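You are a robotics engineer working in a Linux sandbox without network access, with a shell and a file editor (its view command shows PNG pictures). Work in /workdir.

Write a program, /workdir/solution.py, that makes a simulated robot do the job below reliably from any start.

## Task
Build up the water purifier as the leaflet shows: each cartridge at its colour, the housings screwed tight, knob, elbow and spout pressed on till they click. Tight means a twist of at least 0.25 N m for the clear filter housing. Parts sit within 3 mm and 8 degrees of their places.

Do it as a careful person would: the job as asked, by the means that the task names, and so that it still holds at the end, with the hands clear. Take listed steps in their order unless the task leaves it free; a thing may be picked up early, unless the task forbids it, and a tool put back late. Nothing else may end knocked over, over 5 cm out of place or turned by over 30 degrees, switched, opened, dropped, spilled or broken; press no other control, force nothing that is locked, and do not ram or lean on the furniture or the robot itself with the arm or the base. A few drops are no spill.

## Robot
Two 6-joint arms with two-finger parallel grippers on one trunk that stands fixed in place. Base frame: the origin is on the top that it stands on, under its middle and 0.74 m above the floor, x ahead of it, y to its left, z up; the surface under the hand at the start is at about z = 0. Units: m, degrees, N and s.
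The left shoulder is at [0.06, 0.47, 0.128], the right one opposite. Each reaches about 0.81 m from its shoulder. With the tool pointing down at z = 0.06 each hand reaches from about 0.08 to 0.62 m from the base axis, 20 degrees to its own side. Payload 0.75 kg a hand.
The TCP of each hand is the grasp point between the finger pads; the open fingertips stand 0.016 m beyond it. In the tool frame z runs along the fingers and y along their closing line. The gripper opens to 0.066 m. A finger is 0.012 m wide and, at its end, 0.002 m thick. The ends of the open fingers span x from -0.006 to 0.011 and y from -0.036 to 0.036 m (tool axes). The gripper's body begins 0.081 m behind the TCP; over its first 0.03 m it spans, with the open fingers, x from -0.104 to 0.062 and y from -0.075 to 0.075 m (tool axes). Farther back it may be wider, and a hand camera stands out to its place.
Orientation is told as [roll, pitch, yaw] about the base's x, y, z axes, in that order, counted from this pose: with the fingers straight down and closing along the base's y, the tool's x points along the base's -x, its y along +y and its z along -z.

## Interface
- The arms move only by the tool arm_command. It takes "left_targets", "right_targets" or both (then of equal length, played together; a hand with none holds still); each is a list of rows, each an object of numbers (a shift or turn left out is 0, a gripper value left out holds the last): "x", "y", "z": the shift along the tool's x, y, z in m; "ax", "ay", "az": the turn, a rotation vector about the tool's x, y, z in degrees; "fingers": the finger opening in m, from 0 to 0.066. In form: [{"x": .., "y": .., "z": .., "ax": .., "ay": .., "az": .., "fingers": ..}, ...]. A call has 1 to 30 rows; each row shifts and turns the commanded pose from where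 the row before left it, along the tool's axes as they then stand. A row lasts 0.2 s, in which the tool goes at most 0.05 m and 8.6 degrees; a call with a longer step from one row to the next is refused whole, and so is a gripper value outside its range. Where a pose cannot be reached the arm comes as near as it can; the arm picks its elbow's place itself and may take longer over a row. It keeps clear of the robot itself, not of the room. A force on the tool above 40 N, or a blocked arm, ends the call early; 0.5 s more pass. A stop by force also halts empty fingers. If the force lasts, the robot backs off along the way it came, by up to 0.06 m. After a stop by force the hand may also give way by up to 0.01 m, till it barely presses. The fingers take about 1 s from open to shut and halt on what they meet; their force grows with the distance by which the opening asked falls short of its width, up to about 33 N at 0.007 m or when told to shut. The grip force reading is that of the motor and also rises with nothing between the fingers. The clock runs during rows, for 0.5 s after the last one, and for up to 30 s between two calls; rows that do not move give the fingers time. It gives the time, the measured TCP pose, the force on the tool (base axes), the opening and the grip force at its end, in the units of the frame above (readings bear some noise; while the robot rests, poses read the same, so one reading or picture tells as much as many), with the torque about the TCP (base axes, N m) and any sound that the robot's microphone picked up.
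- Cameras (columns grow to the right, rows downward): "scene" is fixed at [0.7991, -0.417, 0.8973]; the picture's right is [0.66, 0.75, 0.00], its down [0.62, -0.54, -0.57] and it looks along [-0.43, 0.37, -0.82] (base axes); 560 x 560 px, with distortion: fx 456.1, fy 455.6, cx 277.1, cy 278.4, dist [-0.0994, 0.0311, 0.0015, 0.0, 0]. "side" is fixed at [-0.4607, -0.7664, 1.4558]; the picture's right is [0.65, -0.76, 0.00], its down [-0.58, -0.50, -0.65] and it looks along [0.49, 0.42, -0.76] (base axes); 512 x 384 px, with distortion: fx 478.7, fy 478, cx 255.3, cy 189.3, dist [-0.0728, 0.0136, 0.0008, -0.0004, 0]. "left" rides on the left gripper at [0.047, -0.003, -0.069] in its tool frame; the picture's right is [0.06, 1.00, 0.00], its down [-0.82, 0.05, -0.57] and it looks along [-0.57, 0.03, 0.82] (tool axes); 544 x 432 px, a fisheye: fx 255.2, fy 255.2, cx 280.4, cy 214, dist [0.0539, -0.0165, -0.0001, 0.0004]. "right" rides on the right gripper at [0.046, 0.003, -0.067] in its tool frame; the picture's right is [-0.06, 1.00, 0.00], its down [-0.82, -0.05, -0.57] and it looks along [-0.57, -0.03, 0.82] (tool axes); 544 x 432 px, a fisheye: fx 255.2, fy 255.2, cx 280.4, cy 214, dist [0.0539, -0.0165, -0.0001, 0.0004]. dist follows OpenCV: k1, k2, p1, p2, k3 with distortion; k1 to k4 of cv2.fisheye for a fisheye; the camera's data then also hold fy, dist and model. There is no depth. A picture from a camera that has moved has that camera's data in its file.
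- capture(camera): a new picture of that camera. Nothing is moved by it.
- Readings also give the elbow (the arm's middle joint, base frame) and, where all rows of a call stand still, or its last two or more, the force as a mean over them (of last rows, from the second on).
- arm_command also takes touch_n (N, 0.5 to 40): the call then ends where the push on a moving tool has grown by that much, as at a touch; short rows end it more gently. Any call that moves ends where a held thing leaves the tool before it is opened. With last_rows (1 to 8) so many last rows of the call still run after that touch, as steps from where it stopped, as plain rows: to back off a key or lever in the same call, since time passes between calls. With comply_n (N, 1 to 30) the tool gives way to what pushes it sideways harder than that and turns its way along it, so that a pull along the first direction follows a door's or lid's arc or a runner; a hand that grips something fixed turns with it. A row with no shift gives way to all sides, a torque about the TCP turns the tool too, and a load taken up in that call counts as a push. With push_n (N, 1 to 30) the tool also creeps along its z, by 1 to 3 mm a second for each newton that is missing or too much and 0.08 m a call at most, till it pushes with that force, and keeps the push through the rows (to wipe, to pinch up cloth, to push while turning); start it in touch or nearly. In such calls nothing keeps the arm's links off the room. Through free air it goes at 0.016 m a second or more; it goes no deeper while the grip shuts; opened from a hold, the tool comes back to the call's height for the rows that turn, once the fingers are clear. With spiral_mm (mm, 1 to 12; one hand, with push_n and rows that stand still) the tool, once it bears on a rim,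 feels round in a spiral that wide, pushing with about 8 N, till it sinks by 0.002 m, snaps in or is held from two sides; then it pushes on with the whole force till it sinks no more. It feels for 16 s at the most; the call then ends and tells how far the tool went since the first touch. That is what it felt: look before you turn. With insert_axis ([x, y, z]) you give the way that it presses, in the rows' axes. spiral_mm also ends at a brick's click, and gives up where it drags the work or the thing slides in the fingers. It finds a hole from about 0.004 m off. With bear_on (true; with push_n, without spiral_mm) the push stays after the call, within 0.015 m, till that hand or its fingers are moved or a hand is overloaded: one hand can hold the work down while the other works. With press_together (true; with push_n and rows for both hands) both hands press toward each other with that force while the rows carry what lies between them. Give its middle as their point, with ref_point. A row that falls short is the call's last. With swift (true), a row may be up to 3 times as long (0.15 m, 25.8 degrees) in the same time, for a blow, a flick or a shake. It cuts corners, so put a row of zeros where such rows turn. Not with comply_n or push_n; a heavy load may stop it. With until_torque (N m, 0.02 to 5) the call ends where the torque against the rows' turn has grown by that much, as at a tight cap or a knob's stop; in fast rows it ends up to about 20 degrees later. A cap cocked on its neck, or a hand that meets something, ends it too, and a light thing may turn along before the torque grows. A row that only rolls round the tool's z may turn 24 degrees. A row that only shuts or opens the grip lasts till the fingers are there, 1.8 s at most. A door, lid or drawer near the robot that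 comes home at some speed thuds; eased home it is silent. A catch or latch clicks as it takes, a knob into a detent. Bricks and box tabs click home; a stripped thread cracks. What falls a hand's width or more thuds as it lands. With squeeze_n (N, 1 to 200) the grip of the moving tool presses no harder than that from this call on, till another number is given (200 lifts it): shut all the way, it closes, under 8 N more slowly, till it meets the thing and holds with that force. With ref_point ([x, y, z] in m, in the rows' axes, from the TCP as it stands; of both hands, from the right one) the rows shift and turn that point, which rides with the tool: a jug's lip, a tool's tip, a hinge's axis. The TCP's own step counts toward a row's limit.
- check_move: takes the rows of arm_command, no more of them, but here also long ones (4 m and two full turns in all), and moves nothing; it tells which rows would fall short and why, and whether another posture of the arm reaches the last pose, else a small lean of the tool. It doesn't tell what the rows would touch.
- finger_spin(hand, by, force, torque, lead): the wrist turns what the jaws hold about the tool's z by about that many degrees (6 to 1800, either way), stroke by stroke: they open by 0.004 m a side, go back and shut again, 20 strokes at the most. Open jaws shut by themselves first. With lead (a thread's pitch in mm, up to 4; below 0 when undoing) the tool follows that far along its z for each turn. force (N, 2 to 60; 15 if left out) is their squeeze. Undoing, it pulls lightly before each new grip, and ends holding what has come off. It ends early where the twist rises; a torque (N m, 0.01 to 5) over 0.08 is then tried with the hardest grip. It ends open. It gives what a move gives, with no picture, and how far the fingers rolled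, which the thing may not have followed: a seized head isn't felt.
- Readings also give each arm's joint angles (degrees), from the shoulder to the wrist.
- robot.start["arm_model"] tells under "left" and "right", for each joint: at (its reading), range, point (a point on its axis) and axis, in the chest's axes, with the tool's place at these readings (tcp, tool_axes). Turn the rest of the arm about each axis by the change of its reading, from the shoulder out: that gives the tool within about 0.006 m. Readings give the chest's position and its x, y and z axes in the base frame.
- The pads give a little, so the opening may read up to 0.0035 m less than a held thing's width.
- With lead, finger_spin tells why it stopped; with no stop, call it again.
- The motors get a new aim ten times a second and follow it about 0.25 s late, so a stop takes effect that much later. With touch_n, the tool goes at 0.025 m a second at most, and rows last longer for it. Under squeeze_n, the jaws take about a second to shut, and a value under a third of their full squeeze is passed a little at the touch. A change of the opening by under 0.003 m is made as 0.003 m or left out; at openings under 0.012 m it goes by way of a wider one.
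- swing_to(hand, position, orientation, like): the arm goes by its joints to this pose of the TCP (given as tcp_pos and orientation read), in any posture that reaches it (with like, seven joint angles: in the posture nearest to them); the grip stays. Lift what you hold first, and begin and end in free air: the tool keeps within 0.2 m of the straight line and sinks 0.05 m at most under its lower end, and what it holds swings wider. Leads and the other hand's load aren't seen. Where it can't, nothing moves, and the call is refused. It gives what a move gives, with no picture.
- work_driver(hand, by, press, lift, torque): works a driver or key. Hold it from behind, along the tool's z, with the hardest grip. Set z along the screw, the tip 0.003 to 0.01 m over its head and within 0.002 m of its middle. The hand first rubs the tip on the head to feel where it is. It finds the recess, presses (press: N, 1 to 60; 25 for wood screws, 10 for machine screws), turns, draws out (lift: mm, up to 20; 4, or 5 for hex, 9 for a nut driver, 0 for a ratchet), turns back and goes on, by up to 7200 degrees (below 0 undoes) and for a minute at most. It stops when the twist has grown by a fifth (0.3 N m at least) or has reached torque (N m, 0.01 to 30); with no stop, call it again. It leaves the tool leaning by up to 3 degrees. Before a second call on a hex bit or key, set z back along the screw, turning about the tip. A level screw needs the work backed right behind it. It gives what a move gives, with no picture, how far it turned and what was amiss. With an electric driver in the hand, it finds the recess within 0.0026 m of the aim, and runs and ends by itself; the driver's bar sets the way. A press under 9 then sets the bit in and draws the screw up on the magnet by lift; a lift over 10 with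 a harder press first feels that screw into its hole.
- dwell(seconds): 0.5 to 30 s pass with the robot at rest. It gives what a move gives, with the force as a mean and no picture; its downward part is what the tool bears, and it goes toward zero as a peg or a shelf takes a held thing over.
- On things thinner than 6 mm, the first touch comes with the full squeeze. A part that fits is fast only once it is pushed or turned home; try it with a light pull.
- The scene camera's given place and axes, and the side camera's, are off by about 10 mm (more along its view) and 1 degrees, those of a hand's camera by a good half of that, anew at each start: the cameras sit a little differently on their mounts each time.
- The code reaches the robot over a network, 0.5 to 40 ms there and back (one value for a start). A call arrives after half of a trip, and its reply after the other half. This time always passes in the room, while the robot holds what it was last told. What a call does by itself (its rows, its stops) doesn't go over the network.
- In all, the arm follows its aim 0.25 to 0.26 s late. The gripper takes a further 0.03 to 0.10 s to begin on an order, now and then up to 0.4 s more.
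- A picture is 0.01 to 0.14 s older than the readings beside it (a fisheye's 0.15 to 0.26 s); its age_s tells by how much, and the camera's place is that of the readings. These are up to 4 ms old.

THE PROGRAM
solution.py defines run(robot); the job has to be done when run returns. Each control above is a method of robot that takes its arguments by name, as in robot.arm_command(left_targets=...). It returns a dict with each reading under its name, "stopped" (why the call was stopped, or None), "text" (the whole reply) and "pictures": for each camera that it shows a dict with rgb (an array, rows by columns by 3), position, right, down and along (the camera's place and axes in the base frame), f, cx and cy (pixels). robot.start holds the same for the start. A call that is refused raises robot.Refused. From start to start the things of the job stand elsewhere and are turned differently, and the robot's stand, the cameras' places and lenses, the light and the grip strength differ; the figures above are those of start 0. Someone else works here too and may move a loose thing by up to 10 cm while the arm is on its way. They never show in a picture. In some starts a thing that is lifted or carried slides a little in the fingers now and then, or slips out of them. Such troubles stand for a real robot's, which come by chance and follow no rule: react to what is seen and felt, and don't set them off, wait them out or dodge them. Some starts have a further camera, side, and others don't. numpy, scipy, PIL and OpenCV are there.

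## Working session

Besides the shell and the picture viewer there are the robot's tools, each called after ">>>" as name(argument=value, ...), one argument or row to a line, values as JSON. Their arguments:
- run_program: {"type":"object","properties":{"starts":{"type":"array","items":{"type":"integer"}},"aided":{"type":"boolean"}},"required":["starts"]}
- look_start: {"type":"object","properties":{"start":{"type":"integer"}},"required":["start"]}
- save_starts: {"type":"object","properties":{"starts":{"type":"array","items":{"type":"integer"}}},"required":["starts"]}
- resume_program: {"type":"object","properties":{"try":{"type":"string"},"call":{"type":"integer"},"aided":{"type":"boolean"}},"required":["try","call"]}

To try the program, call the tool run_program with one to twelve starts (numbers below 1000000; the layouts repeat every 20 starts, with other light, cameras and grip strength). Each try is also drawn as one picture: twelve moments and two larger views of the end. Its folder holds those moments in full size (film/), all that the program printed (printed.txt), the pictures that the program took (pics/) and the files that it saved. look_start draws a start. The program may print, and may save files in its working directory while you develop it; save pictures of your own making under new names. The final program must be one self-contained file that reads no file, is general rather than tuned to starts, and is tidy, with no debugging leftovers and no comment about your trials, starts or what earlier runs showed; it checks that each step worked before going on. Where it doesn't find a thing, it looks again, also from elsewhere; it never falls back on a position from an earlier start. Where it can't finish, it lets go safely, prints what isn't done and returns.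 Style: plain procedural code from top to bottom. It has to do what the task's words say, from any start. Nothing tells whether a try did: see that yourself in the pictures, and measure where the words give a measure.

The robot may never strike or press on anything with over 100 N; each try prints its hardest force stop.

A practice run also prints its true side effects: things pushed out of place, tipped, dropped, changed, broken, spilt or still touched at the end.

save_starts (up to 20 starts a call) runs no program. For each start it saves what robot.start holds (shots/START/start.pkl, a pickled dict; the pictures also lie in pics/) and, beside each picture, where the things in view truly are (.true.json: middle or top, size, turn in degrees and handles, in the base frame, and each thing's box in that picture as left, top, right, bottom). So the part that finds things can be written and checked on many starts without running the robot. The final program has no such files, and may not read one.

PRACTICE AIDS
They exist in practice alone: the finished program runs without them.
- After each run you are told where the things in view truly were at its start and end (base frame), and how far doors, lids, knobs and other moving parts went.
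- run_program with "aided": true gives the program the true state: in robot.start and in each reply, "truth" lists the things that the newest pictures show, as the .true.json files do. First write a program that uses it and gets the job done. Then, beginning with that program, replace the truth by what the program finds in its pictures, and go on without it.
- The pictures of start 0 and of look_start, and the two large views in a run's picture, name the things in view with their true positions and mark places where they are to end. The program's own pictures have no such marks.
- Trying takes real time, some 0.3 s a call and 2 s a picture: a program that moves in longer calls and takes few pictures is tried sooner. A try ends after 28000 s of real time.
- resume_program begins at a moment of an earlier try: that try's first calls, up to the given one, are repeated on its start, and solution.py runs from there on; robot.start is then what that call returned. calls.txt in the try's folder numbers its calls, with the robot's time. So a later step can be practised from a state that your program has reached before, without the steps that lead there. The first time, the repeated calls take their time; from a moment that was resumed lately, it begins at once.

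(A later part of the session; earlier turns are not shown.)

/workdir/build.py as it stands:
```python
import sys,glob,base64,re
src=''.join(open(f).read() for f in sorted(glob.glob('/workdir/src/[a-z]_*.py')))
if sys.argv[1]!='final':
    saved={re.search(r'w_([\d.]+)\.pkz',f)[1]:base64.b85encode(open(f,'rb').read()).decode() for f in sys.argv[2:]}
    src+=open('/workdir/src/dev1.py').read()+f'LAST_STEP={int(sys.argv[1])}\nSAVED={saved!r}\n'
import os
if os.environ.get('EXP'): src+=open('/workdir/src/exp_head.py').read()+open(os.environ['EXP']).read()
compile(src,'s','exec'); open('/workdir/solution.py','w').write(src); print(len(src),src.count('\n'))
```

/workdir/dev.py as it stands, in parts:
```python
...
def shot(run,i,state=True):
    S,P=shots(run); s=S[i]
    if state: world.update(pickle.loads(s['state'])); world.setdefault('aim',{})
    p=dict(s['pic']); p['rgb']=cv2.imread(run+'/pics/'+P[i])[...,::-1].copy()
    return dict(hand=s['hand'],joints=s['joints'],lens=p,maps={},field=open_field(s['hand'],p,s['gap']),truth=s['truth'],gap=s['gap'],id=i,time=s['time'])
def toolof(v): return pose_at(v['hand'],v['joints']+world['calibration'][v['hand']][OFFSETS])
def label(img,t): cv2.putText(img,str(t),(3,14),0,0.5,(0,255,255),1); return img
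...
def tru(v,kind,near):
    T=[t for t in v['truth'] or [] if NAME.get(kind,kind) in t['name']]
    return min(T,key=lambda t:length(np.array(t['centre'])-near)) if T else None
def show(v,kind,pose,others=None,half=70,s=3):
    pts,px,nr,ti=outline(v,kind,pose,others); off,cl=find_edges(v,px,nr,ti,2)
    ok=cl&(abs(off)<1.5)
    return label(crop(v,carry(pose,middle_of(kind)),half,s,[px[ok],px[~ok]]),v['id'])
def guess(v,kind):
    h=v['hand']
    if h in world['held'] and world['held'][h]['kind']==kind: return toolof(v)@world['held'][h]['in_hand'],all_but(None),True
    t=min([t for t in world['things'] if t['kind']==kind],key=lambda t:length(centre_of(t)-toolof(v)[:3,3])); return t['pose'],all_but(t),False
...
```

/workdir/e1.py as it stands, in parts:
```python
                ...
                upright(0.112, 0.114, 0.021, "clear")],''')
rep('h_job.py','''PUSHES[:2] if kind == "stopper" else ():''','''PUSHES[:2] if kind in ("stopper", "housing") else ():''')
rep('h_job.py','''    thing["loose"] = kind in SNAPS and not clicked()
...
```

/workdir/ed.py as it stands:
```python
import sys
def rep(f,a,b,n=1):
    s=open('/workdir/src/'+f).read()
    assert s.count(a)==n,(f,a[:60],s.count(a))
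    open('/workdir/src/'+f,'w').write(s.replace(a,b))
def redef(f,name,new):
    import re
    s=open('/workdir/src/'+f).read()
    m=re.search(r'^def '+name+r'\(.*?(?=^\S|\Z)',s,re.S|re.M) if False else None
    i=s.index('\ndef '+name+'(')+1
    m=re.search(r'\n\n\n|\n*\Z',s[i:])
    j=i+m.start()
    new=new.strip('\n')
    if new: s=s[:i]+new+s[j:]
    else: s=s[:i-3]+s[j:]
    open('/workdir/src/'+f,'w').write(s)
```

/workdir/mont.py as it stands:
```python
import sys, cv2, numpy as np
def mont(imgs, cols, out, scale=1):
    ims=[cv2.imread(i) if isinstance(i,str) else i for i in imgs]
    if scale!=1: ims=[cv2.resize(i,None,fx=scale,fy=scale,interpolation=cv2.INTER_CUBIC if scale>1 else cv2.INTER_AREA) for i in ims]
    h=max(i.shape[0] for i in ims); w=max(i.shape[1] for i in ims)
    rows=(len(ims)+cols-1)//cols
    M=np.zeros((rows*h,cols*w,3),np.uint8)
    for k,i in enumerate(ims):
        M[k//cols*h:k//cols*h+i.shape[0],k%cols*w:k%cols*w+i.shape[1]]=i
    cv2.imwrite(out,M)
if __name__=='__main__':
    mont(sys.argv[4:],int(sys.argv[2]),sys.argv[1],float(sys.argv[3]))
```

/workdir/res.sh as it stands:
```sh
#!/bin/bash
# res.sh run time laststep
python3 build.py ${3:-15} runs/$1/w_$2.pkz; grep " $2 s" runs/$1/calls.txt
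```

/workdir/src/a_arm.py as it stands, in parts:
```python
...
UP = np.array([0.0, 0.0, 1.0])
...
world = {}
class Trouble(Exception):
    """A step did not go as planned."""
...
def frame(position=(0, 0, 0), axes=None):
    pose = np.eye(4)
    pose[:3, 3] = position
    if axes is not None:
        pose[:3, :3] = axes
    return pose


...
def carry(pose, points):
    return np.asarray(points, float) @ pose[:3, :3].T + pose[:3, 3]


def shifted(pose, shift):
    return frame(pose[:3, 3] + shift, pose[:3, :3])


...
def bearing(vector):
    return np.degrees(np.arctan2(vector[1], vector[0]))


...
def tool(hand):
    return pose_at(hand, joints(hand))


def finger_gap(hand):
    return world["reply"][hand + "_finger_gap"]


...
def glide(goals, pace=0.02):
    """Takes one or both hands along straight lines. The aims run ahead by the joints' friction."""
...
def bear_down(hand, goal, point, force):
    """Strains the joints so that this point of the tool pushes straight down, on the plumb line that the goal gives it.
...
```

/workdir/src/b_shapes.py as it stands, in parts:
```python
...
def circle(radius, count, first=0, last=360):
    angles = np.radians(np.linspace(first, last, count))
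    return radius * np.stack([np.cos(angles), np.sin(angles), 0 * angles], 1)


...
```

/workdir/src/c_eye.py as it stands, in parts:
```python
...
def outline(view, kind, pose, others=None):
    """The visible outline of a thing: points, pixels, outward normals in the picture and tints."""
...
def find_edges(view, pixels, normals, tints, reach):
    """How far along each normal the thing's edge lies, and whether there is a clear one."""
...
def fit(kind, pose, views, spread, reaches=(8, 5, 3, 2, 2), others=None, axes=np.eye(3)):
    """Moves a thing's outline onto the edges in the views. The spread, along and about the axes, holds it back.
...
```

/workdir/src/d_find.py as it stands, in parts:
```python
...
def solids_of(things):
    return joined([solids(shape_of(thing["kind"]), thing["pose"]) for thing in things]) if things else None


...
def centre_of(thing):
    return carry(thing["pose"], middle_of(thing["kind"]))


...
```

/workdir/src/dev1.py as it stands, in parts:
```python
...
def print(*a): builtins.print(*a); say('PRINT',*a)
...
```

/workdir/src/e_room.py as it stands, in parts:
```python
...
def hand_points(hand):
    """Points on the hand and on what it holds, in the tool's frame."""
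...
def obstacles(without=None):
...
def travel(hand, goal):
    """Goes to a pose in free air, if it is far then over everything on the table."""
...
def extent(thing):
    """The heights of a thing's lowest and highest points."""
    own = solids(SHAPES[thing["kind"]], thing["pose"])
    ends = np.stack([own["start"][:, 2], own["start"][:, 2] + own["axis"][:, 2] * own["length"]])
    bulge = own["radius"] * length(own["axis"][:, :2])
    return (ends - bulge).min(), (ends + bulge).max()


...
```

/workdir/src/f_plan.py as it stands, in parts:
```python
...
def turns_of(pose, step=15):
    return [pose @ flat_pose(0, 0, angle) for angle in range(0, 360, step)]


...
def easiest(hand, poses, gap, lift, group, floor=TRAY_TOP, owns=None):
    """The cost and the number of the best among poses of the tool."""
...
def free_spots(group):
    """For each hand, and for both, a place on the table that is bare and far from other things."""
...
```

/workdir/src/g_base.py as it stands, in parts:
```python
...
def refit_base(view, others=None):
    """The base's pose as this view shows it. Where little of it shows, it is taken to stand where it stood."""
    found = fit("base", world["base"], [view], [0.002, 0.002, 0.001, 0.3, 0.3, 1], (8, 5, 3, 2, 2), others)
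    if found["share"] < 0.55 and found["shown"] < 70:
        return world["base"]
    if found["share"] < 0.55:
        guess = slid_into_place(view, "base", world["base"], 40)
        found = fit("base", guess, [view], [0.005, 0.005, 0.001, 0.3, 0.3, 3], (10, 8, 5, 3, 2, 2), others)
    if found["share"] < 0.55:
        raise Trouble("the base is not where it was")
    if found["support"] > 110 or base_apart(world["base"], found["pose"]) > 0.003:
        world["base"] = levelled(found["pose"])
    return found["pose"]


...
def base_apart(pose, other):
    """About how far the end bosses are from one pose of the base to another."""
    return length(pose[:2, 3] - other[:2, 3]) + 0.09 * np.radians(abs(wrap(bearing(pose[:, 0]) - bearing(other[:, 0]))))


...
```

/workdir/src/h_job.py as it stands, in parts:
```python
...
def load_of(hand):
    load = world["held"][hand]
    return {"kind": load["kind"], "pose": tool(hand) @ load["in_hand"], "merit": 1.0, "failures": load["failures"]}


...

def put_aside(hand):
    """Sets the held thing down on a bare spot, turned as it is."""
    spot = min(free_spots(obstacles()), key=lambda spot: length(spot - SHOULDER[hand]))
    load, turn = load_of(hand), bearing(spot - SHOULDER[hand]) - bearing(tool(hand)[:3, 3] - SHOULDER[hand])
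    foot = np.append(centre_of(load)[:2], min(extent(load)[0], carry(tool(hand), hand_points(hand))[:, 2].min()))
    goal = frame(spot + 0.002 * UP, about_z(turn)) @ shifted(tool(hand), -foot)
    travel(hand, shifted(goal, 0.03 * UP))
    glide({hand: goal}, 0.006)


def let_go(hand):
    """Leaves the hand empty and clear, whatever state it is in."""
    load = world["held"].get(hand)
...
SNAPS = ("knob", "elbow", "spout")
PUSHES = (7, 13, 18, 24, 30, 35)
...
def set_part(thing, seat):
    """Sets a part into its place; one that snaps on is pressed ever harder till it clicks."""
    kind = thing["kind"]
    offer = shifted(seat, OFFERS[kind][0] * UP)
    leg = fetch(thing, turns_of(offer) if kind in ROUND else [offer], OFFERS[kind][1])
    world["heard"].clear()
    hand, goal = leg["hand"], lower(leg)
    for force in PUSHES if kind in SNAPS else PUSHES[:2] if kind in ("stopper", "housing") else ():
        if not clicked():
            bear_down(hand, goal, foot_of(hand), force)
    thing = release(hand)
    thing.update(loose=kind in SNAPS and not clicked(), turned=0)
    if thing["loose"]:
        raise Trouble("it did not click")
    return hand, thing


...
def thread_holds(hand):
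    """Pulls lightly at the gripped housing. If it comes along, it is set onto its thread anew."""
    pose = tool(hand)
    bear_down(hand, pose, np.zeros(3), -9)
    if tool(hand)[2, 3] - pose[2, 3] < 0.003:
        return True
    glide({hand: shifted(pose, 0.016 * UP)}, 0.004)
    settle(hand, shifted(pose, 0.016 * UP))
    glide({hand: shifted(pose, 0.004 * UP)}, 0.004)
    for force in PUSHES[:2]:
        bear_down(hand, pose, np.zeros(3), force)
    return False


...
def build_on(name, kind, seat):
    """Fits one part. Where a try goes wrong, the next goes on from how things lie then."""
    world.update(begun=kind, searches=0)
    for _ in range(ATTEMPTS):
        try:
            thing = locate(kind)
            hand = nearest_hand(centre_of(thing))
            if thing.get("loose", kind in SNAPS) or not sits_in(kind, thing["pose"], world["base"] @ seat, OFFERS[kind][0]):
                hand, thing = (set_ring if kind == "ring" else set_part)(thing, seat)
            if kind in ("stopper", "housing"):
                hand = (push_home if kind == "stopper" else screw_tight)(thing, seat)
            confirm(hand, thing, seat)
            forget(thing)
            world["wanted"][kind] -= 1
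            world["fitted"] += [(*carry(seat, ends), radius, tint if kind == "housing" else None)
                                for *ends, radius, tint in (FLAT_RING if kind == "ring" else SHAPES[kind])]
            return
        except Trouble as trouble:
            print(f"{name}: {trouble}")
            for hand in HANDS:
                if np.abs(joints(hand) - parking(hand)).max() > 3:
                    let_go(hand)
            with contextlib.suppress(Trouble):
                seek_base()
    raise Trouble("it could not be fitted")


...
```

View /workdir/runs/027_start45/film.png

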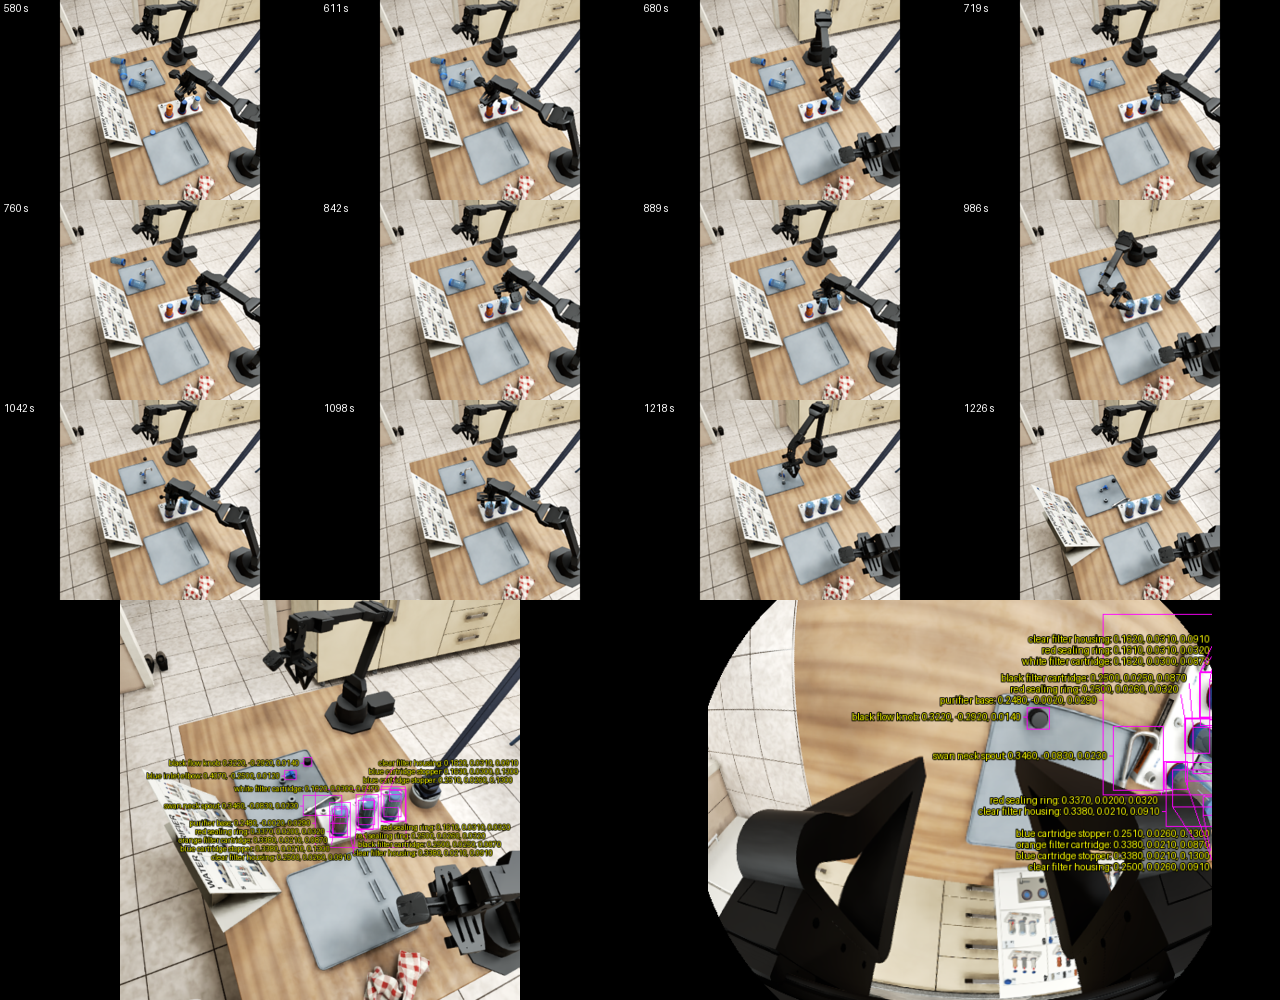

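```bash
cd /workdir && ls runs/027_start45/film; tail -32 runs/027_start45/calls.txt; cat > t30.py <<'EOF'
exec(open('dev.py').read())
R='runs/027_start45'
v=shot(R,26)
for t in world['things']: print(t['kind'],centre_of(t)*1e3,t['merit'])
print(world['leaflet'])
ims=[]
for i in (26,27,33,34,41,42):
    v=shot(R,i)
    others=solids_of([{'kind':'knob','pose':toolof(v)@world['held'][v['hand']]['in_hand']}]) if world['held'] else None
    pts,px,nr,ti=outline(v,'base',world['base'],others); off,cl=find_edges(v,px,nr,ti,2); ok=cl&(abs(off)<1.5)
    print(i,{t:(int((ti==t).sum()),int(ok[ti==t].sum())) for t in set(ti)})
    im=v['lens']['rgb'].copy()
    for p,o in zip(px,ok): cv2.circle(im,tuple(np.round(p).astype(int)),1,(0,255,0) if o else (255,0,0),-1)
    ims.append(label(im,i))
cv2.imwrite('m.png',np.vstack([np.hstack(ims[:3]),np.hstack(ims[3:])])[...,::-1])
EOF
python3 t30.py
```

```text
00_580s.png
01_611s.png
02_680s.png
03_719s.png
04_760s.png
05_842s.png
06_889s.png
07_986s.png
08_1042s.png
09_1098s.png
10_1218s.png
11_1226s.png
1006 1192.5 s swing_to
1007 1193.5 s dwell
1008 1193.5 s capture
1009 1195.1 s swing_to
1010 1196.1 s dwell
1011 1196.1 s capture
1012 1199.0 s arm_command
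1013 1200.3 s swing_to
1014 1201.3 s dwell
1015 1201.3 s capture
1016 1202.0 s arm_command
1017 1203.1 s arm_command
1018 1204.2 s arm_command
1019 1205.3 s arm_command
1020 1206.6 s swing_to
1021 1209.6 s swing_to
1022 1210.6 s swing_to
1023 1211.6 s dwell
1024 1211.6 s capture
1025 1212.7 s arm_command
1026 1213.7 s swing_to
1027 1215.2 s swing_to
1028 1216.4 s swing_to
1029 1218.0 s arm_command
1030 1218.7 s arm_command
1031 1219.6 s arm_command
1032 1220.7 s arm_command
1033 1221.9 s swing_to
1034 1223.3 s swing_to
1035 1224.3 s dwell
1036 1224.3 s capture
1037 1226.3 s swing_to
elbow [ 381.516 -371.815   12.696] 0.7249246
spout [ 359.791 -305.291   75.612] 0.3105645
holder [381.801 454.025  10.912] 0.1120102
[ 0.558 -0.07 ]
26 {'slab': (14, 9), 'hole': (18, 14), 'blue': (50, 23), 'clear': (62, 16)}
27 {'slab': (17, 11), 'hole': (36, 36), 'blue': (78, 65), 'clear': (183, 105)}
33 {'slab': (25, 11), 'hole': (18, 14), 'blue': (61, 48), 'clear': (78, 19)}
34 {'slab': (21, 12), 'hole': (18, 14), 'blue': (54, 37), 'clear': (55, 9)}
41 {'slab': (14, 10), 'hole': (18, 14), 'blue': (50, 37), 'clear': (62, 16)}
42 {'slab': (20, 18), 'hole': (36, 36), 'blue': (83, 71), 'clear': (175, 79)}
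```

View /workdir/m.png

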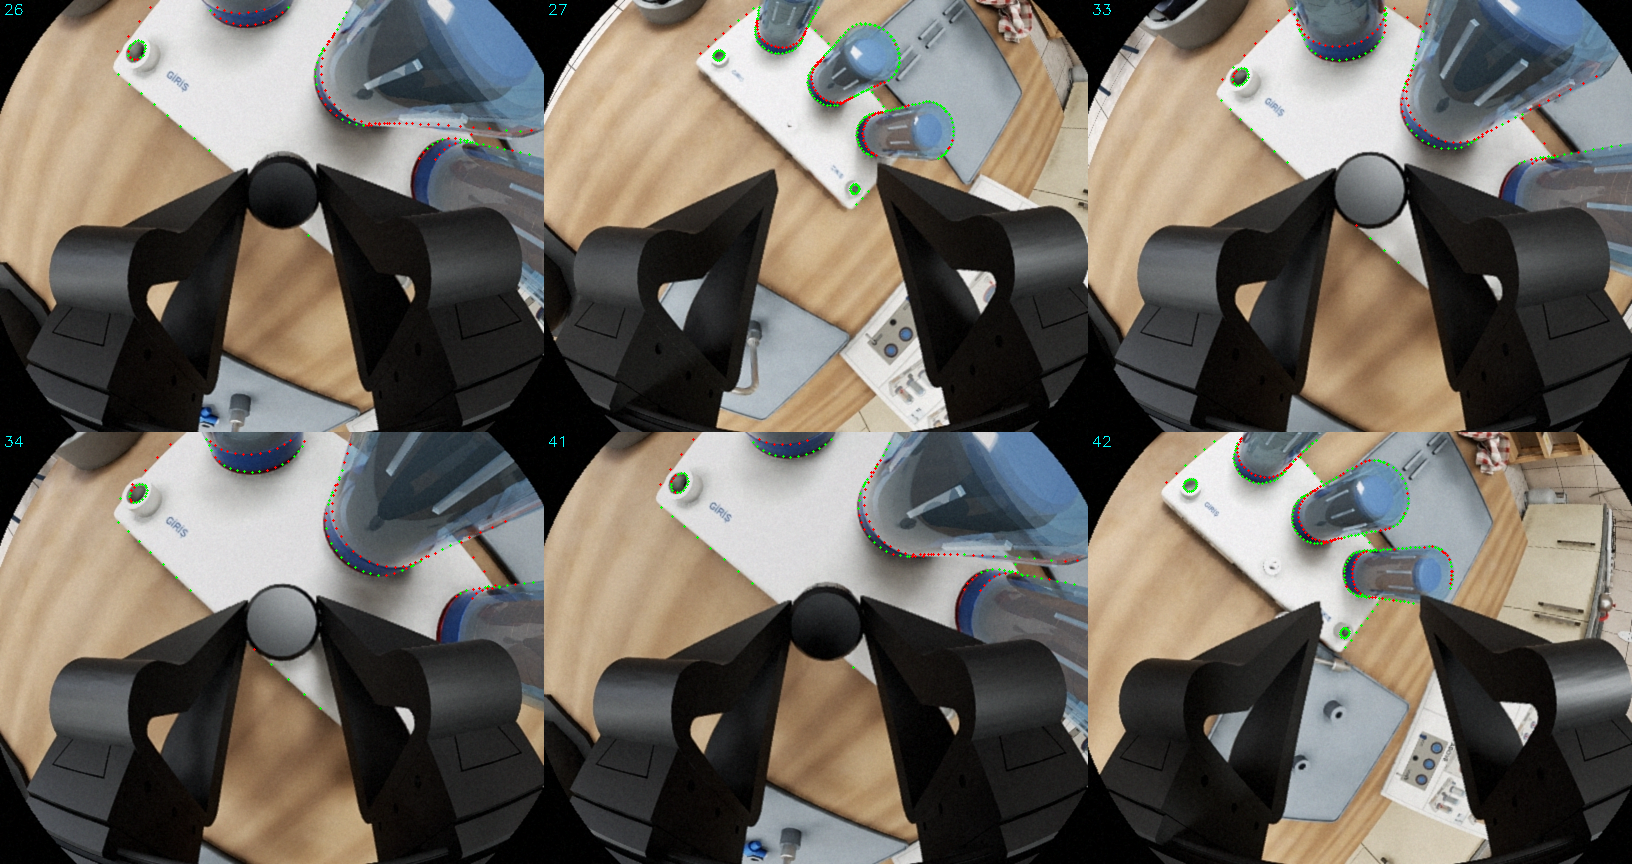

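```bash
cd /workdir && cat > e2.py <<'EOF'
from ed import *
rep('h_job.py','''tint if kind == "housing" else None)''','''tint if (kind, tint) == ("housing", "blue") else None)''')
rep('h_job.py','''    for force in PUSHES if kind in SNAPS else PUSHES[:2] if kind in ("stopper", "housing") else ():''',
'''    for force in PUSHES if kind in SNAPS else PUSHES[:{"stopper": 2, "housing": 1}.get(kind, 0)]:''')
rep('h_job.py','''    for force in PUSHES[:2]:
        bear_down(hand, pose, np.zeros(3), force)
''','''    bear_down(hand, pose, np.zeros(3), PUSHES[0])
''')
redef('h_job.py','put_aside','''
def put_aside(hand):
    """Sets the held thing down on a bare spot, tilted as it is."""
    load, group = load_of(hand), obstacles()
    foot = np.append(centre_of(load)[:2], min(extent(load)[0], carry(tool(hand), hand_points(hand))[:, 2].min()))
    goals = [pose @ shifted(tool(hand), -foot) for spot in free_spots(group) for pose in turns_of(frame(spot + 0.002 * UP))]
    cost, number = easiest(hand, goals, finger_gap(hand) + 0.012, 0.03, group)
    if not np.isfinite(cost):
        raise Trouble("there is no room to put it down")
    travel(hand, shifted(goals[number], 0.03 * UP))
    glide({hand: goals[number]}, 0.006)
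''')
EOF
python3 e2.py; cat > t31.py <<'EOF'
exec(open('dev.py').read())
R='runs/027_start45'
rng=np.random.default_rng(0)
for i in (7,8,14,15,19,21,22,26,27,33,34,35,41,42):
    v=shot(R,i)
    world['fitted']=[(a,b,r,None if t=='clear' else t) for a,b,r,t in world['fitted']]
    others=solids_of([{'kind':world['held'][v['hand']]['kind'],'pose':toolof(v)@world['held'][v['hand']]['in_hand']}]) if world['held'] else None
    if i in (7,8,14,15,21,22): others=solids_of([t for t in world['things'] if t['kind']=='housing' and t['pose'][2,3]>0.033])
    B=world['base']; tb=tru(v,'base',0)
    f=lambda P:fit("base", P, [v], [0.002, 0.002, 0.001, 0.3, 0.3, 1], (8, 5, 3, 2, 2), others)
    r=f(B); s=[f(shifted(B,d*np.array([np.cos(a),np.sin(a),0])))['share'] for d in (0.008,0.02,0.05) for a in rng.uniform(0,7,3)]
    print(i,round(r['share'],2),r['shown'],np.round((r['pose'][:3,3]-tb['centre'])[:2]*1e3,1),round(bearing(r['pose'][:,0]),1),tb['yaw'],np.round(s,2))
EOF
python3 t31.py
```

```text
7 0.89 85 [ 1.3 -0.3] -3.9 -4.0 [0.98 0.44 0.39 0.23 0.   0.22 0.12 0.04 0.03]
8 0.94 50 [ 2.5 -0.5] -3.8 -4.0 [0.94 0.9  0.92 0.02 0.16 0.02 0.09 0.03 0.15]
14 0.93 102 [ 1.3 -0.8] -3.5 -3.0 [0.2  0.9  0.25 0.03 0.12 0.1  0.08 0.06 0.01]
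15 0.87 52 [ 1.8 -0.7] -3.4 -3.0 [0.84 0.86 0.53 0.04 0.11 0.05 0.   0.09 0.09]
19 1.0 1 [ 1.7 -0.8] -3.5 -3.0 [0.   0.   0.   0.62 0.   0.18 0.   0.12 0.18]
21 0.9 105 [ 1.8 -0.4] -3.6 -3.0 [0.91 0.91 0.9  0.03 0.19 0.01 0.1  0.14 0.05]
22 0.89 64 [ 1.4 -0.1] -3.2 -3.0 [0.84 0.86 0.43 0.02 0.13 0.15 0.   0.06 0.06]
26 0.78 83 [ 0.8 -1.3] -3.6 -3.0 [0.75 0.06 0.49 0.08 0.06 0.05 0.14 0.   0.  ]
27 0.89 131 [ 1.3 -0.6] -3.5 -3.0 [0.89 0.89 0.89 0.1  0.02 0.08 0.05 0.06 0.03]
33 0.77 104 [ 1.  -1.4] -3.5 -3.0 [0.74 0.74 0.81 0.17 0.03 0.01 0.16 0.01 0.03]
34 0.68 92 [ 0.6 -1. ] -3.7 -3.0 [0.35 0.49 0.4  0.15 0.07 0.02 0.07 0.08 0.12]
35 0.89 118 [ 1.1 -0.8] -3.5 -3.0 [0.89 0.9  0.9  0.03 0.04 0.16 0.01 0.06 0.03]
41 0.8 82 [ 0.7 -1.4] -3.6 -3.0 [0.47 0.16 0.45 0.12 0.02 0.15 0.01 0.02 0.  ]
42 0.91 139 [ 2.  -1.2] -3.1 -3.0 [0.91 0.91 0.91 0.04 0.09 0.09 0.03 0.12 0.11]
```

```bash
cd /workdir && python3 - <<'EOF'
from ed import *
rep('g_base.py','found["support"] > 110 or base_apart(world["base"], found["pose"]) > 0.003','found["support"] > 80 or base_apart(world["base"], found["pose"]) > 0.0025')
import pickle,zlib
f='runs/027_start45/w_1103.1.pkz'
w,c,s=pickle.loads(zlib.decompress(open(f,'rb').read()))
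w['fitted']=[(a,b,r,None if t=='clear' else t) for a,b,r,t in w['fitted']]
open(f,'wb').write(zlib.compress(pickle.dumps((w,c,s))))
EOF
./res.sh 027_start45 1103.1
```

```text
963545 2010
915 1103.1 s dwell
916 1103.1 s capture
```

>>> resume_program(
  try="027_start45",
  call=915,
  aided=true,
)

```text
start 45: the program ran to its end; ended at 1319 s after 203 calls; force stops 1, the hardest at 40 N; side effects: none; picture: runs/028_start45/film.png
truly, at the start (base frame, m): purifier base middle [0.381, -0.048, 0.029], turned 2.0 degrees; red sealing ring middle [0.31, 0.323, 0.013], turned -90.0 degrees; white filter cartridge middle [0.51, 0.21, 0.047], turned 162.0 degrees; blue cartridge stopper middle [0.559, 0.298, 0.01], turned -157.0 degrees; red sealing ring middle [0.31, 0.235, 0.013], turned -90.0 degrees; black filter cartridge middle [0.48, 0.147, 0.047], turned -90.0 degrees; blue cartridge stopper middle [0.418, 0.22, 0.013], turned 102.0 degrees; red sealing ring middle [0.31, 0.147, 0.013], turned -90.0 degrees; orange filter cartridge middle [0.48, 0.323, 0.047], turned -90.0 degrees; blue cartridge stopper middle [0.472, 0.088, 0.009], turned 159.0 degrees; clear filter housing middle [0.448, -0.286, 0.032], turned -44.0 degrees; clear filter housing middle [0.51, -0.448, 0.032], turned 78.0 degrees; clear filter housing middle [0.522, -0.583, 0.028], turned 143.0 degrees; blue inlet elbow middle [0.377, -0.371, 0.012], turned 1.0 degrees; black flow knob middle [0.303, -0.546, 0.01], turned 126.0 degrees; swan neck spout middle [0.359, -0.305, 0.076], turned -90.0 degrees
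truly, at the end (base frame, m): purifier base middle [0.249, -0.003, 0.029], turned -3.0 degrees; red sealing ring middle [0.337, 0.02, 0.032], turned -47.0 degrees; white filter cartridge middle [0.162, 0.03, 0.087], turned 175.0 degrees; blue cartridge stopper middle [0.251, 0.025, 0.13], turned 127.0 degrees; red sealing ring middle [0.25, 0.025, 0.032], turned -61.0 degrees; black filter cartridge middle [0.25, 0.025, 0.087], turned -78.0 degrees; blue cartridge stopper middle [0.163, 0.029, 0.13], turned 55.0 degrees; red sealing ring middle [0.162, 0.03, 0.032], turned -63.0 degrees; orange filter cartridge middle [0.338, 0.02, 0.087], turned -124.0 degrees; blue cartridge stopper middle [0.338, 0.021, 0.13], turned 151.0 degrees; clear filter housing middle [0.338, 0.02, 0.091], turned -83.0 degrees; clear filter housing middle [0.162, 0.03, 0.091], turned 39.0 degrees; clear filter housing middle [0.25, 0.025, 0.091], turned -74.0 degrees; blue inlet elbow middle [0.133, -0.053, 0.049], turned -3.0 degrees; black flow knob middle [0.246, -0.047, 0.044], turned 109.0 degrees; swan neck spout middle [0.359, -0.305, 0.076], turned -90.0 degrees
elbow: it did not click
elbow: it did not click
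elbow: it did not click
Stopped: it could not be fitted
Not done: elbow, spout
```

```bash
cd /workdir && cat runs/028_start45/out.txt | cut -c1-230
```

```text
1103.1 ===== knob cpu 1 calls 0 pics 0
1112.5  examine #0 True knob [ 306.3 -547.3    9.9] y-0 t1 | err [ 2.5 -0.9 -0.1] y126.0 t0 share 0.88  
1112.5  plan right cost 1.4 final True tilts 14 15 point [ 0.  0. 14.]
1124.1  picked #2 ('knob', 0.94, 30) knob [ 304.2 -546.8   44.4] y150 t1 | err [ 0.4 -0.3 -0.6] y126.0 t0 g 0.0274
1129.7   load #3 [(1.0, 21), (1.0, 20), (0.86, 18)] d [-1.2 -0.2  1.1] [ 0.  -2.5  0. ]
1129.7   base #3 (0.73, 61) 84 d [-0.  -0.9 -0.3] 0.1
1132.6   load #4 [(1.0, 22), (1.0, 21), (0.59, 13)] d [-0.4  0.1  0.7] [0. 0. 0.]
1132.6   base #4 (0.66, 52) 79 d [-0.5 -0.3 -0.3] -0.2
1134.8  lined up onbase [ -0.1 -44.2  62.1] t0.2 | true [ -1.7 -43.2  64. ] y110 t3 z[0.053, 0.075]
1136.5  lowered onbase [  0.5 -44.3  45.9] t0.5 | true [ -0.7 -44.1  48. ] y110 t4 z[0.037, 0.058] F[-0.7, 0.4, 3.6] T[-0.15, 0.02, 0.09] g0.0274
1137.8   bear 7 [ 1.3 -0.9 -1.8] F[3.4, 10.2, 7.4] T[-0.12, 0.23, 0.01] g0.0274 [0.035, 0.055]
1139.1   bear 13 [ 1.4 -0.7 -2.6] F[1.6, 12.0, 16.3] T[-0.07, 0.27, -0.02] g0.0274 [0.035, 0.054]
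1140.2   bear 18 [ 2.3 -1.3 -3.5] F[1.4, 12.5, 21.0] T[0.06, 0.22, -0.06] g0.0275 [0.035, 0.054]
1141.4   bear 24 [ 4.7 -3.8 -9.4] F[2.0, 15.1, 20.5] T[0.11, 0.25, 0.01] g0.0276 [0.035, 0.054]
1143.0   ! arm_command stopped in row 4 (right hand): the force on the tool passed its limit at 40 N (the readings are from after the snap
1143.0   bear 30 [ 4.8 -3.7 -9.4] F[-3.6, -4.6, 0.1] T[-0.17, -0.08, 0.02] g0.0276 [0.035, 0.054]
1145.7  released onbase [  3.6 -47.5  35.7] t5.2 | true [ -0.7 -44.1  44. ] y112 t0 z[0.034, 0.053]
1146.7   base #5 (0.78, 60) 77 d [-0.5 -0.3 -0.8] 0.0
1146.7  CONFIRMED ('knob', 0.97, 31) onbase [ -0.2 -44.4  42.7] t0.3 | true [ -0.7 -44.1  44. ] y112 t0 z[0.034, 0.053]
1146.7 ===== elbow cpu 3 calls 37 pics 6
1154.3  examine #6 True elbow [ 381.  -371.7   12.8] y-19 t92 | err [ 3.3 -0.3  0.8] y1.0 t90 share 0.80  
1154.3  plan right cost 8.3 final False tilts 33 60 point [ 0.  -9.5 26.5]
1166.6  picked #8 ('elbow', 0.72, 38) elbow [ 379.8 -371.7   41.1] y-21 t92 | err [ 6.1 -0.2  1.1] y2.0 t90 g 0.04
1173.7   load #9 [(0.16, 6), (0.34, 14), (0.03, 1)] d [0. 0. 0.] [0. 0. 0.]
1173.7   base #9 (0.82, 83) 101 d [ 0.6 -0.2  0.5] -0.0
1178.9   load #10 [(0.25, 10), (0.31, 11), (0.08, 3)] d [0. 0. 0.] [0. 0. 0.]
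1178.9   base #10 (0.91, 62) 68 d [-0.1  0.1  0.6] 0.5
1181.1  lined up onbase [105.4 -55.3  67.5] t0.5 | true [105.9 -52.5  67. ] y-30 t3 z[0.049, 0.086]
1195.3   ! arm_command stopped in row 2 (right hand): it sank and bears again, or is held from two sides; the commanded pose is now t 
1195.3   spiral est position: [0.0, -0.0, 0.1281] chest axes: [[1.0, 0.0, 0.0], [0.0, 1.0, 0.0], [0.0, 0.0, 1.0]] stops so far: 1, the hardest at 40 N stopped in row 2 (right hand): it sank and bears again, or is held from two sid
1195.3  lowered onbase [104.3 -59.6  46.2] t3.6 | true [105.1 -55.6  48. ] y-28 t8 z[0.028, 0.069] F[-1.5, -0.7, -1.1] T[0.11, -0.03, -0.12] g0.0401
1198.1  released onbase [104.3 -59.6  46.2] t3.6 | true [106.1 -55.5  48. ] y-27 t0 z[0.03, 0.066]
1208.7  examine #11 True elbow [352.6 -67.5  47.8] y-31 t4 | err [-0.7 -2.8 -0.2] y-30.0 t0 share 0.93  
1208.7  plan right cost 1.3 final True tilts 14 15 point [ 0.  0. 27.]
1218.4  picked #13 ('elbow', 0.81, 26) elbow [350.5 -67.2  74.6] y-30 t4 | err [-0.8 -3.5 -0.4] y-29.0 t4 g 0.0166
1222.8   load #14 [(1.0, 12), (0.33, 5), (0.24, 4)] d [0. 0. 0.] [0. 0. 0.]
1222.8   base #14 (0.84, 37) 44 d [-0.  -0.5  0.3] 0.4
1225.0   load #15 [(0.8, 8), (0.38, 5), (0.27, 4)] d [0. 0. 0.] [0. 0. 0.]
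1225.0   base #15 (0.92, 23) 25 d [ 0.6 -0.   0.1] 0.3
1226.5  lined up onbase [-111.2  -58.7   66.4] t0.0 | true [-112.4  -53.    67. ] y1 t2 z[0.048, 0.086]
1232.1   ! arm_command stopped in row 2 (right hand): it sank and bears again, or is held from two sides; the commanded pose is now t 
1232.1   spiral est position: [0.0, -0.0, 0.1281] chest axes: [[1.0, 0.0, 0.0], [0.0, 1.0, 0.0], [0.0, 0.0, 1.0]] stops so far: 1, the hardest at 40 N stopped in row 2 (right hand): it sank and bears again, or is held from two sid
1232.1  lowered onbase [-111.8  -54.2   51.4] t2.0 | true [-112.5  -50.    58. ] y0 t17 z[0.035, 0.082] F[0.8, -1.4, -2.4] T[0.38, 0.02, -0.02] g0.0166
1233.2   bear 7 [-0.6 -1.5  3.4] F[-0.8, -0.7, 0.8] T[0.48, -0.04, -0.03] g0.0166 [0.037, 0.074]
1234.3   bear 13 [-0.8 -2.6  1.7] F[0.4, 2.9, 2.7] T[0.45, -0.07, -0.06] g0.0166 [0.034, 0.072]
1235.2   bear 18 [-0.6 -4.3 -0.6] F[2.5, 12.0, 10.0] T[-0.22, 0.12, 0.05] g0.0166 [0.029, 0.071]
1236.3   bear 24 [-0.6 -4.3 -0.7] F[0.8, 7.5, 18.8] T[-0.25, 0.18, 0.03] g0.0166 [0.028, 0.071]
1237.2   bear 30 [-0.4 -4.3 -0.8] F[0.1, 6.9, 19.5] T[0.38, -0.07, 0.0] g0.0166 [0.028, 0.071]
1238.1   bear 35 [-0.6 -4.9 -2.6] F[0.8, 12.3, 22.1] T[0.38, -0.19, 0.03] g0.0169 [0.028, 0.07]
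1241.2  released onbase [-111.2  -63.2   46.8] t1.3 | true [-111.2  -55.9   49. ] y4 t5 z[0.029, 0.069]
1241.2 PRINT elbow: it did not click
1245.4   base #16 (0.86, 123) 143 d [-0.4 -0.9 -0.6] 0.5
1245.4 seek base [249.9  -4.6] -3.2 | true [249.  -3.] -3
1250.8  examine #17 True elbow [136.4 -56.8  47.7] y-0 t5 | err [ 0.5 -2.2 -1.3] y1.0 t5 share 0.94  
1250.8  plan right cost 1.3 final True tilts 20 15 point [ 0.  0. 27.]
1258.5  picked #19 ('elbow', 0.84, 26) elbow [136.5 -56.   74.6] y0 t5 | err [ 0.6 -1.4 -1.4] y1.0 t5 g 0.0166
1260.4   load #20 [(0.83, 10), (0.83, 10), (0.11, 2)] d [0. 0. 0.] [0. 0. 0.]
1260.4   base #20 (1.0, 31) 31 d [ 0.9  0.3 -0.2] -0.1
1264.7   load #21 [(0.6, 6), (0.31, 4), (0.2, 3)] d [0. 0. 0.] [0. 0. 0.]
1264.7   base #21 (1.0, 25) 25 d [1.3 0.5 0.2] 0.1
1264.7  lined up onbase [-110.6  -57.8   65.6] t0.1 | true [-112.2  -56.    67. ] y1 t1 z[0.049, 0.085]
1266.2  lowered onbase [-111.2  -57.2   49.1] t0.1 | true [-112.3  -55.    51. ] y0 t1 z[0.033, 0.069] F[0.3, 1.0, 5.3] T[-0.36, 0.07, 0.0] g0.0166
1267.3   bear 7 [-1.  -0.5 -1.3] F[-0.6, -0.4, 6.4] T[0.45, -0.07, -0.07] g0.0166 [0.031, 0.067]
1268.5   bear 13 [-1.1 -0.6 -1.4] F[1.4, 12.7, 17.7] T[-0.22, -0.04, 0.08] g0.0166 [0.031, 0.067]
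1269.4   bear 18 [-1.1 -0.9 -1.6] F[-0.2, 6.1, 14.1] T[0.53, -0.1, -0.06] g0.0166 [0.03, 0.068]
1270.3   bear 24 [-1.3 -2.7 -3. ] F[0.4, 5.1, 19.9] T[0.5, -0.2, 0.03] g0.0167 [0.028, 0.068]
1271.2   bear 30 [-1.2 -3.  -3.2] F[0.7, 13.1, 27.0] T[0.26, -0.01, -0.05] g0.0167 [0.028, 0.068]
1272.1   bear 35 [-1.1 -3.2 -3.3] F[1.3, 13.9, 31.6] T[0.29, -0.07, 0.02] g0.0167 [0.028, 0.068]
1275.1  released onbase [-111.6  -60.5   46.1] t1.0 | true [-113.2  -56.    49. ] y2 t5 z[0.03, 0.069]
1275.1 PRINT elbow: it did not click
1279.3   base #22 (0.85, 122) 144 d [ 0.2 -0.4 -0.8] 0.1
1279.3 seek base [250.1  -5. ] -3.1 | true [249.  -3.] -3
1284.7  examine #23 True elbow [135.1 -57.1  47.9] y-1 t3 | err [ 1.1 -2.  -1.1] y-1.0 t5 share 0.87  
1284.7  plan right cost 1.2 final True tilts 16 15 point [ 0.  0. 27.]
1292.8  picked #25 ('elbow', 0.84, 27) elbow [134.2 -58.9  81.1] y-1 t3 | err [ 1.1 -1.9 -1.9] y0.0 t5 g 0.0166
1294.5   load #26 [(1.0, 12), (0.19, 3), (0.22, 4)] d [0. 0. 0.] [0. 0. 0.]
1294.5   base #26 (0.97, 32) 33 d [ 0.6  0.6 -0.1] -0.1
1297.4   load #27 [(0.67, 6), (0.23, 3), (0.19, 3)] d [0. 0. 0.] [0. 0. 0.]
1297.4   base #27 (0.92, 23) 25 d [0.6 0.6 0. ] 0.1
1297.4  lined up onbase [-111.4  -57.6   65.1] t0.3 | true [-112.3  -55.    67. ] y1 t3 z[0.048, 0.086]
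1303.8   ! arm_command stopped in row 2 (right hand): it sank and bears again, or is held from two sides; the commanded pose is now t 
1303.8   spiral est position: [0.0, -0.0, 0.1281] chest axes: [[1.0, 0.0, 0.0], [0.0, 1.0, 0.0], [0.0, 0.0, 1.0]] stops so far: 1, the hardest at 40 N stopped in row 2 (right hand): it sank and bears again, or is held from two sid
1303.8  lowered onbase [-112.2  -54.3   47.6] t2.3 | true [-112.4  -53.    53. ] y1 t9 z[0.032, 0.074] F[1.1, 0.3, -2.5] T[0.19, 0.06, -0.05] g0.0166
1304.9   bear 7 [-0.5 -0.3  0.2] F[-1.0, -1.6, 0.1] T[0.49, -0.04, 0.0] g0.0166 [0.035, 0.071]
1306.0   bear 13 [-0.7 -1.3 -1.1] F[0.5, 3.5, 2.4] T[0.55, -0.05, -0.06] g0.0166 [0.032, 0.07]
1306.9   bear 18 [-0.7 -2.1 -2.7] F[0.4, 9.6, 10.2] T[0.0, -0.13, 0.07] g0.0166 [0.029, 0.069]
1307.8   bear 24 [-0.2 -2.3 -3.4] F[1.1, 10.6, 14.8] T[0.05, -0.03, 0.02] g0.0166 [0.028, 0.068]
1308.7   bear 30 [-0.2 -2.2 -3.5] F[2.5, 17.6, 20.0] T[-0.11, -0.01, 0.07] g0.0166 [0.028, 0.068]
1309.6   bear 35 [-0.1 -2.5 -3.6] F[1.8, 16.9, 24.2] T[0.42, -0.04, -0.03] g0.0167 [0.027, 0.068]
1312.5  released onbase [-111.4  -59.8   45.7] t0.8 | true [-113.2  -56.    49. ] y0 t5 z[0.029, 0.069]
1312.5 PRINT elbow: it did not click
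1316.7   base #28 (0.87, 124) 143 d [-0.3  0.3 -0.8] 0.1
1316.7 seek base [249.7  -4.8] -3.1 | true [249.  -3.] -3
1316.7 PRINT Stopped: it could not be fitted
1318.6 PRINT Not done: elbow, spout
1318.6 END cpu 10 calls 174 pics 29
```

```bash
cd /workdir && cat > t32.py <<'EOF'
exec(open('dev.py').read())
R='runs/028_start45'
ims=[]
for i in (6,7,8,9,11,12,13,14,17,18,19,20):
    v=shot(R,i)
    if i in(6,7): pose=shot(R,8) and [t for t in world['things'] if t['kind']=='elbow'][0]['pose']; v=shot(R,i); others=None
    elif i in (11,12): shot(R,13); pose=[t for t in world['things'] if t['kind']=='elbow'][0]['pose']; v=shot(R,i); others=None
    elif i in (17,18): shot(R,19); pose=[t for t in world['things'] if t['kind']=='elbow'][0]['pose']; v=shot(R,i); others=None
    else: pose,others,_=guess(v,'elbow')
    ims.append(show(v,'elbow',pose,others,half=50,s=4))
cv2.imwrite('m.png',np.vstack([np.hstack(ims[k:k+4]) for k in (0,4,8)]))
print([t for t in v['truth'] if 'elbow' in t['name'] or 'spout' in t['name']])
EOF
python3 t32.py; sed -n 1,60p off.py
```

```text
[{'name': 'blue inlet elbow', 'centre': [0.133, -0.054, 0.087], 'size': [0.018, 0.042, 0.036], 'yaw': -3.0, 'tilt': 1, 'foot_top_z': [0.069, 0.106]}, {'name': 'swan neck spout', 'centre': [0.359, -0.305, 0.076], 'size': [0.018, 0.063, 0.13], 'yaw': -90.0, 'tilt': 3, 'foot_top_z': [0.009, 0.143]}]
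import pickle,sys,time,glob,numpy as np,cv2
np.set_printoptions(suppress=True,linewidth=200,precision=3)
from mont import mont
exec(''.join(open(f).read() for f in sorted(glob.glob('src/[a-z]_*.py'))))
LAY=pickle.load(open('layouts.pkl','rb'))
def load(run):
    S=pickle.load(open(run+'/shots.pkl','rb')); V=[]
    world.update(calibration={h:np.zeros(17) for h in HANDS},aim={},mount={},sightings=[],heard=[],things=[],fitted=[],held={},white={h:np.ones(3) for h in HANDS},casts={h:[np.ones(3)] for h in HANDS})
    for s in S:
        h=s['hand']; p=dict(s['pic']); p['rgb']=cv2.imdecode(p['rgb'],1); world['reply']=s['reply']
        if h not in world['mount']: world['mount'][h]=mount_of(h,p)
        v=view_of(h,p); v.update(tag=s['tag'],truth=s['truth'],reply=s['reply']); V.append(v)
    world['white']={h:colour_cast([v for v in V if v['hand']==h and v['tag']=='survey']) for h in HANDS}
    return V
def big(v,s=2,g=1): return cv2.resize(((v['lens']['rgb'][...,::-1]/255.)**g*255).astype(np.uint8),None,fx=s,fy=s,interpolation=cv2.INTER_CUBIC)
def dots(img,uv,s,col=(0,255,0),r=1):
    for u,v in np.asarray(uv).reshape(-1,2):
        if abs(u)<3000 and abs(v)<3000: cv2.circle(img,(int(round((u+.5)*s-.5)),int(round((v+.5)*s-.5))),r,col,-1)
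def crop(v,pt,half=60,s=4,marks=(),g=1):
    img=big(v,s,g)
    for k,m in enumerate(marks): dots(img,m,s,[(0,255,0),(0,0,255),(0,255,255)][k%3])
    u,w=project(v['lens'],eye_pose(v),np.array(pt,float))*s
    return cv2.getRectSubPix(img,(2*half*s,2*half*s),(float(int(u)),float(int(w))))
def calibrated(run):
    V=load(run); n=int(run.split('start')[1]); world['calibration'],world['stands'],world['white']=pickle.load(open('cal.pkl','rb'))[n]
    world['base']=world['stands'][0]
    for v in V: v['field']=open_field(v['hand'],v['lens'],v['reply'][v['hand']+'_finger_gap'])
    return V
def plane(v,pose,xr,yr,res,g=1,grid=10):
    xs,ys=np.arange(*xr,res),np.arange(*yr,res); G=np.stack(np.meshgrid(xs,ys),-1); P=carry(pose,np.concatenate([G,0*G[...,:1]],-1)*1e-3)
    uv=project(v['lens'],eye_pose(v),P).astype(np.float32); im=cv2.remap(((v['lens']['rgb'][...,::-1]/255.)**g*255).astype(np.uint8),uv[...,0],uv[...,1],cv2.INTER_CUBIC)
    if grid:
        for x in range(int(np.ceil(xr[0]/grid))*grid,xr[1],grid):
            for y in range(int(np.ceil(yr[0]/grid))*grid,yr[1],grid):
                cv2.circle(im,(int((x-xr[0])/res),int((y-yr[0])/res)),2 if x==0 or y==0 else 1,(0,0,255) if x==0 or y==0 else (0,255,255) if x%(5*grid)==0 or y%(5*grid)==0 else (0,255,0),-1)
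    return im
def cols(a,b): return np.column_stack([a,b,np.cross(a,b)]).astype(float)
def oldload(run):
    V=[]
    for tag,h,d,last in pickle.load(open(run+'/log.pkl','rb')):
        if h not in HANDS: continue
        p=d['pictures'][h]; world['reply']=last
        if h not in world['mount']: world['mount'][h]=mount_of(h,p)
        v=view_of(h,p); v.update(tag=tag,truth=d['truth'],reply=last); V.append(v)
    return V
def cal3():
    world.update(calibration={h:np.zeros(17) for h in HANDS},aim={},mount={},sightings=[],heard=[],things=[],fitted=[],held={},white={h:np.ones(3) for h in HANDS},casts={h:[np.ones(3)] for h in HANDS}); b=LAY[3][0]
    world['stands']=[flat_pose(*b['centre'][:2],b['yaw'])]
    for v in oldload('runs/005_start3'): sight_base(v)
    calibrate()
def gauge(n):
    b=LAY[n%20][0]; return frame([*(world['stands'][0][:2,3]-b['centre'][:2]),0])
```

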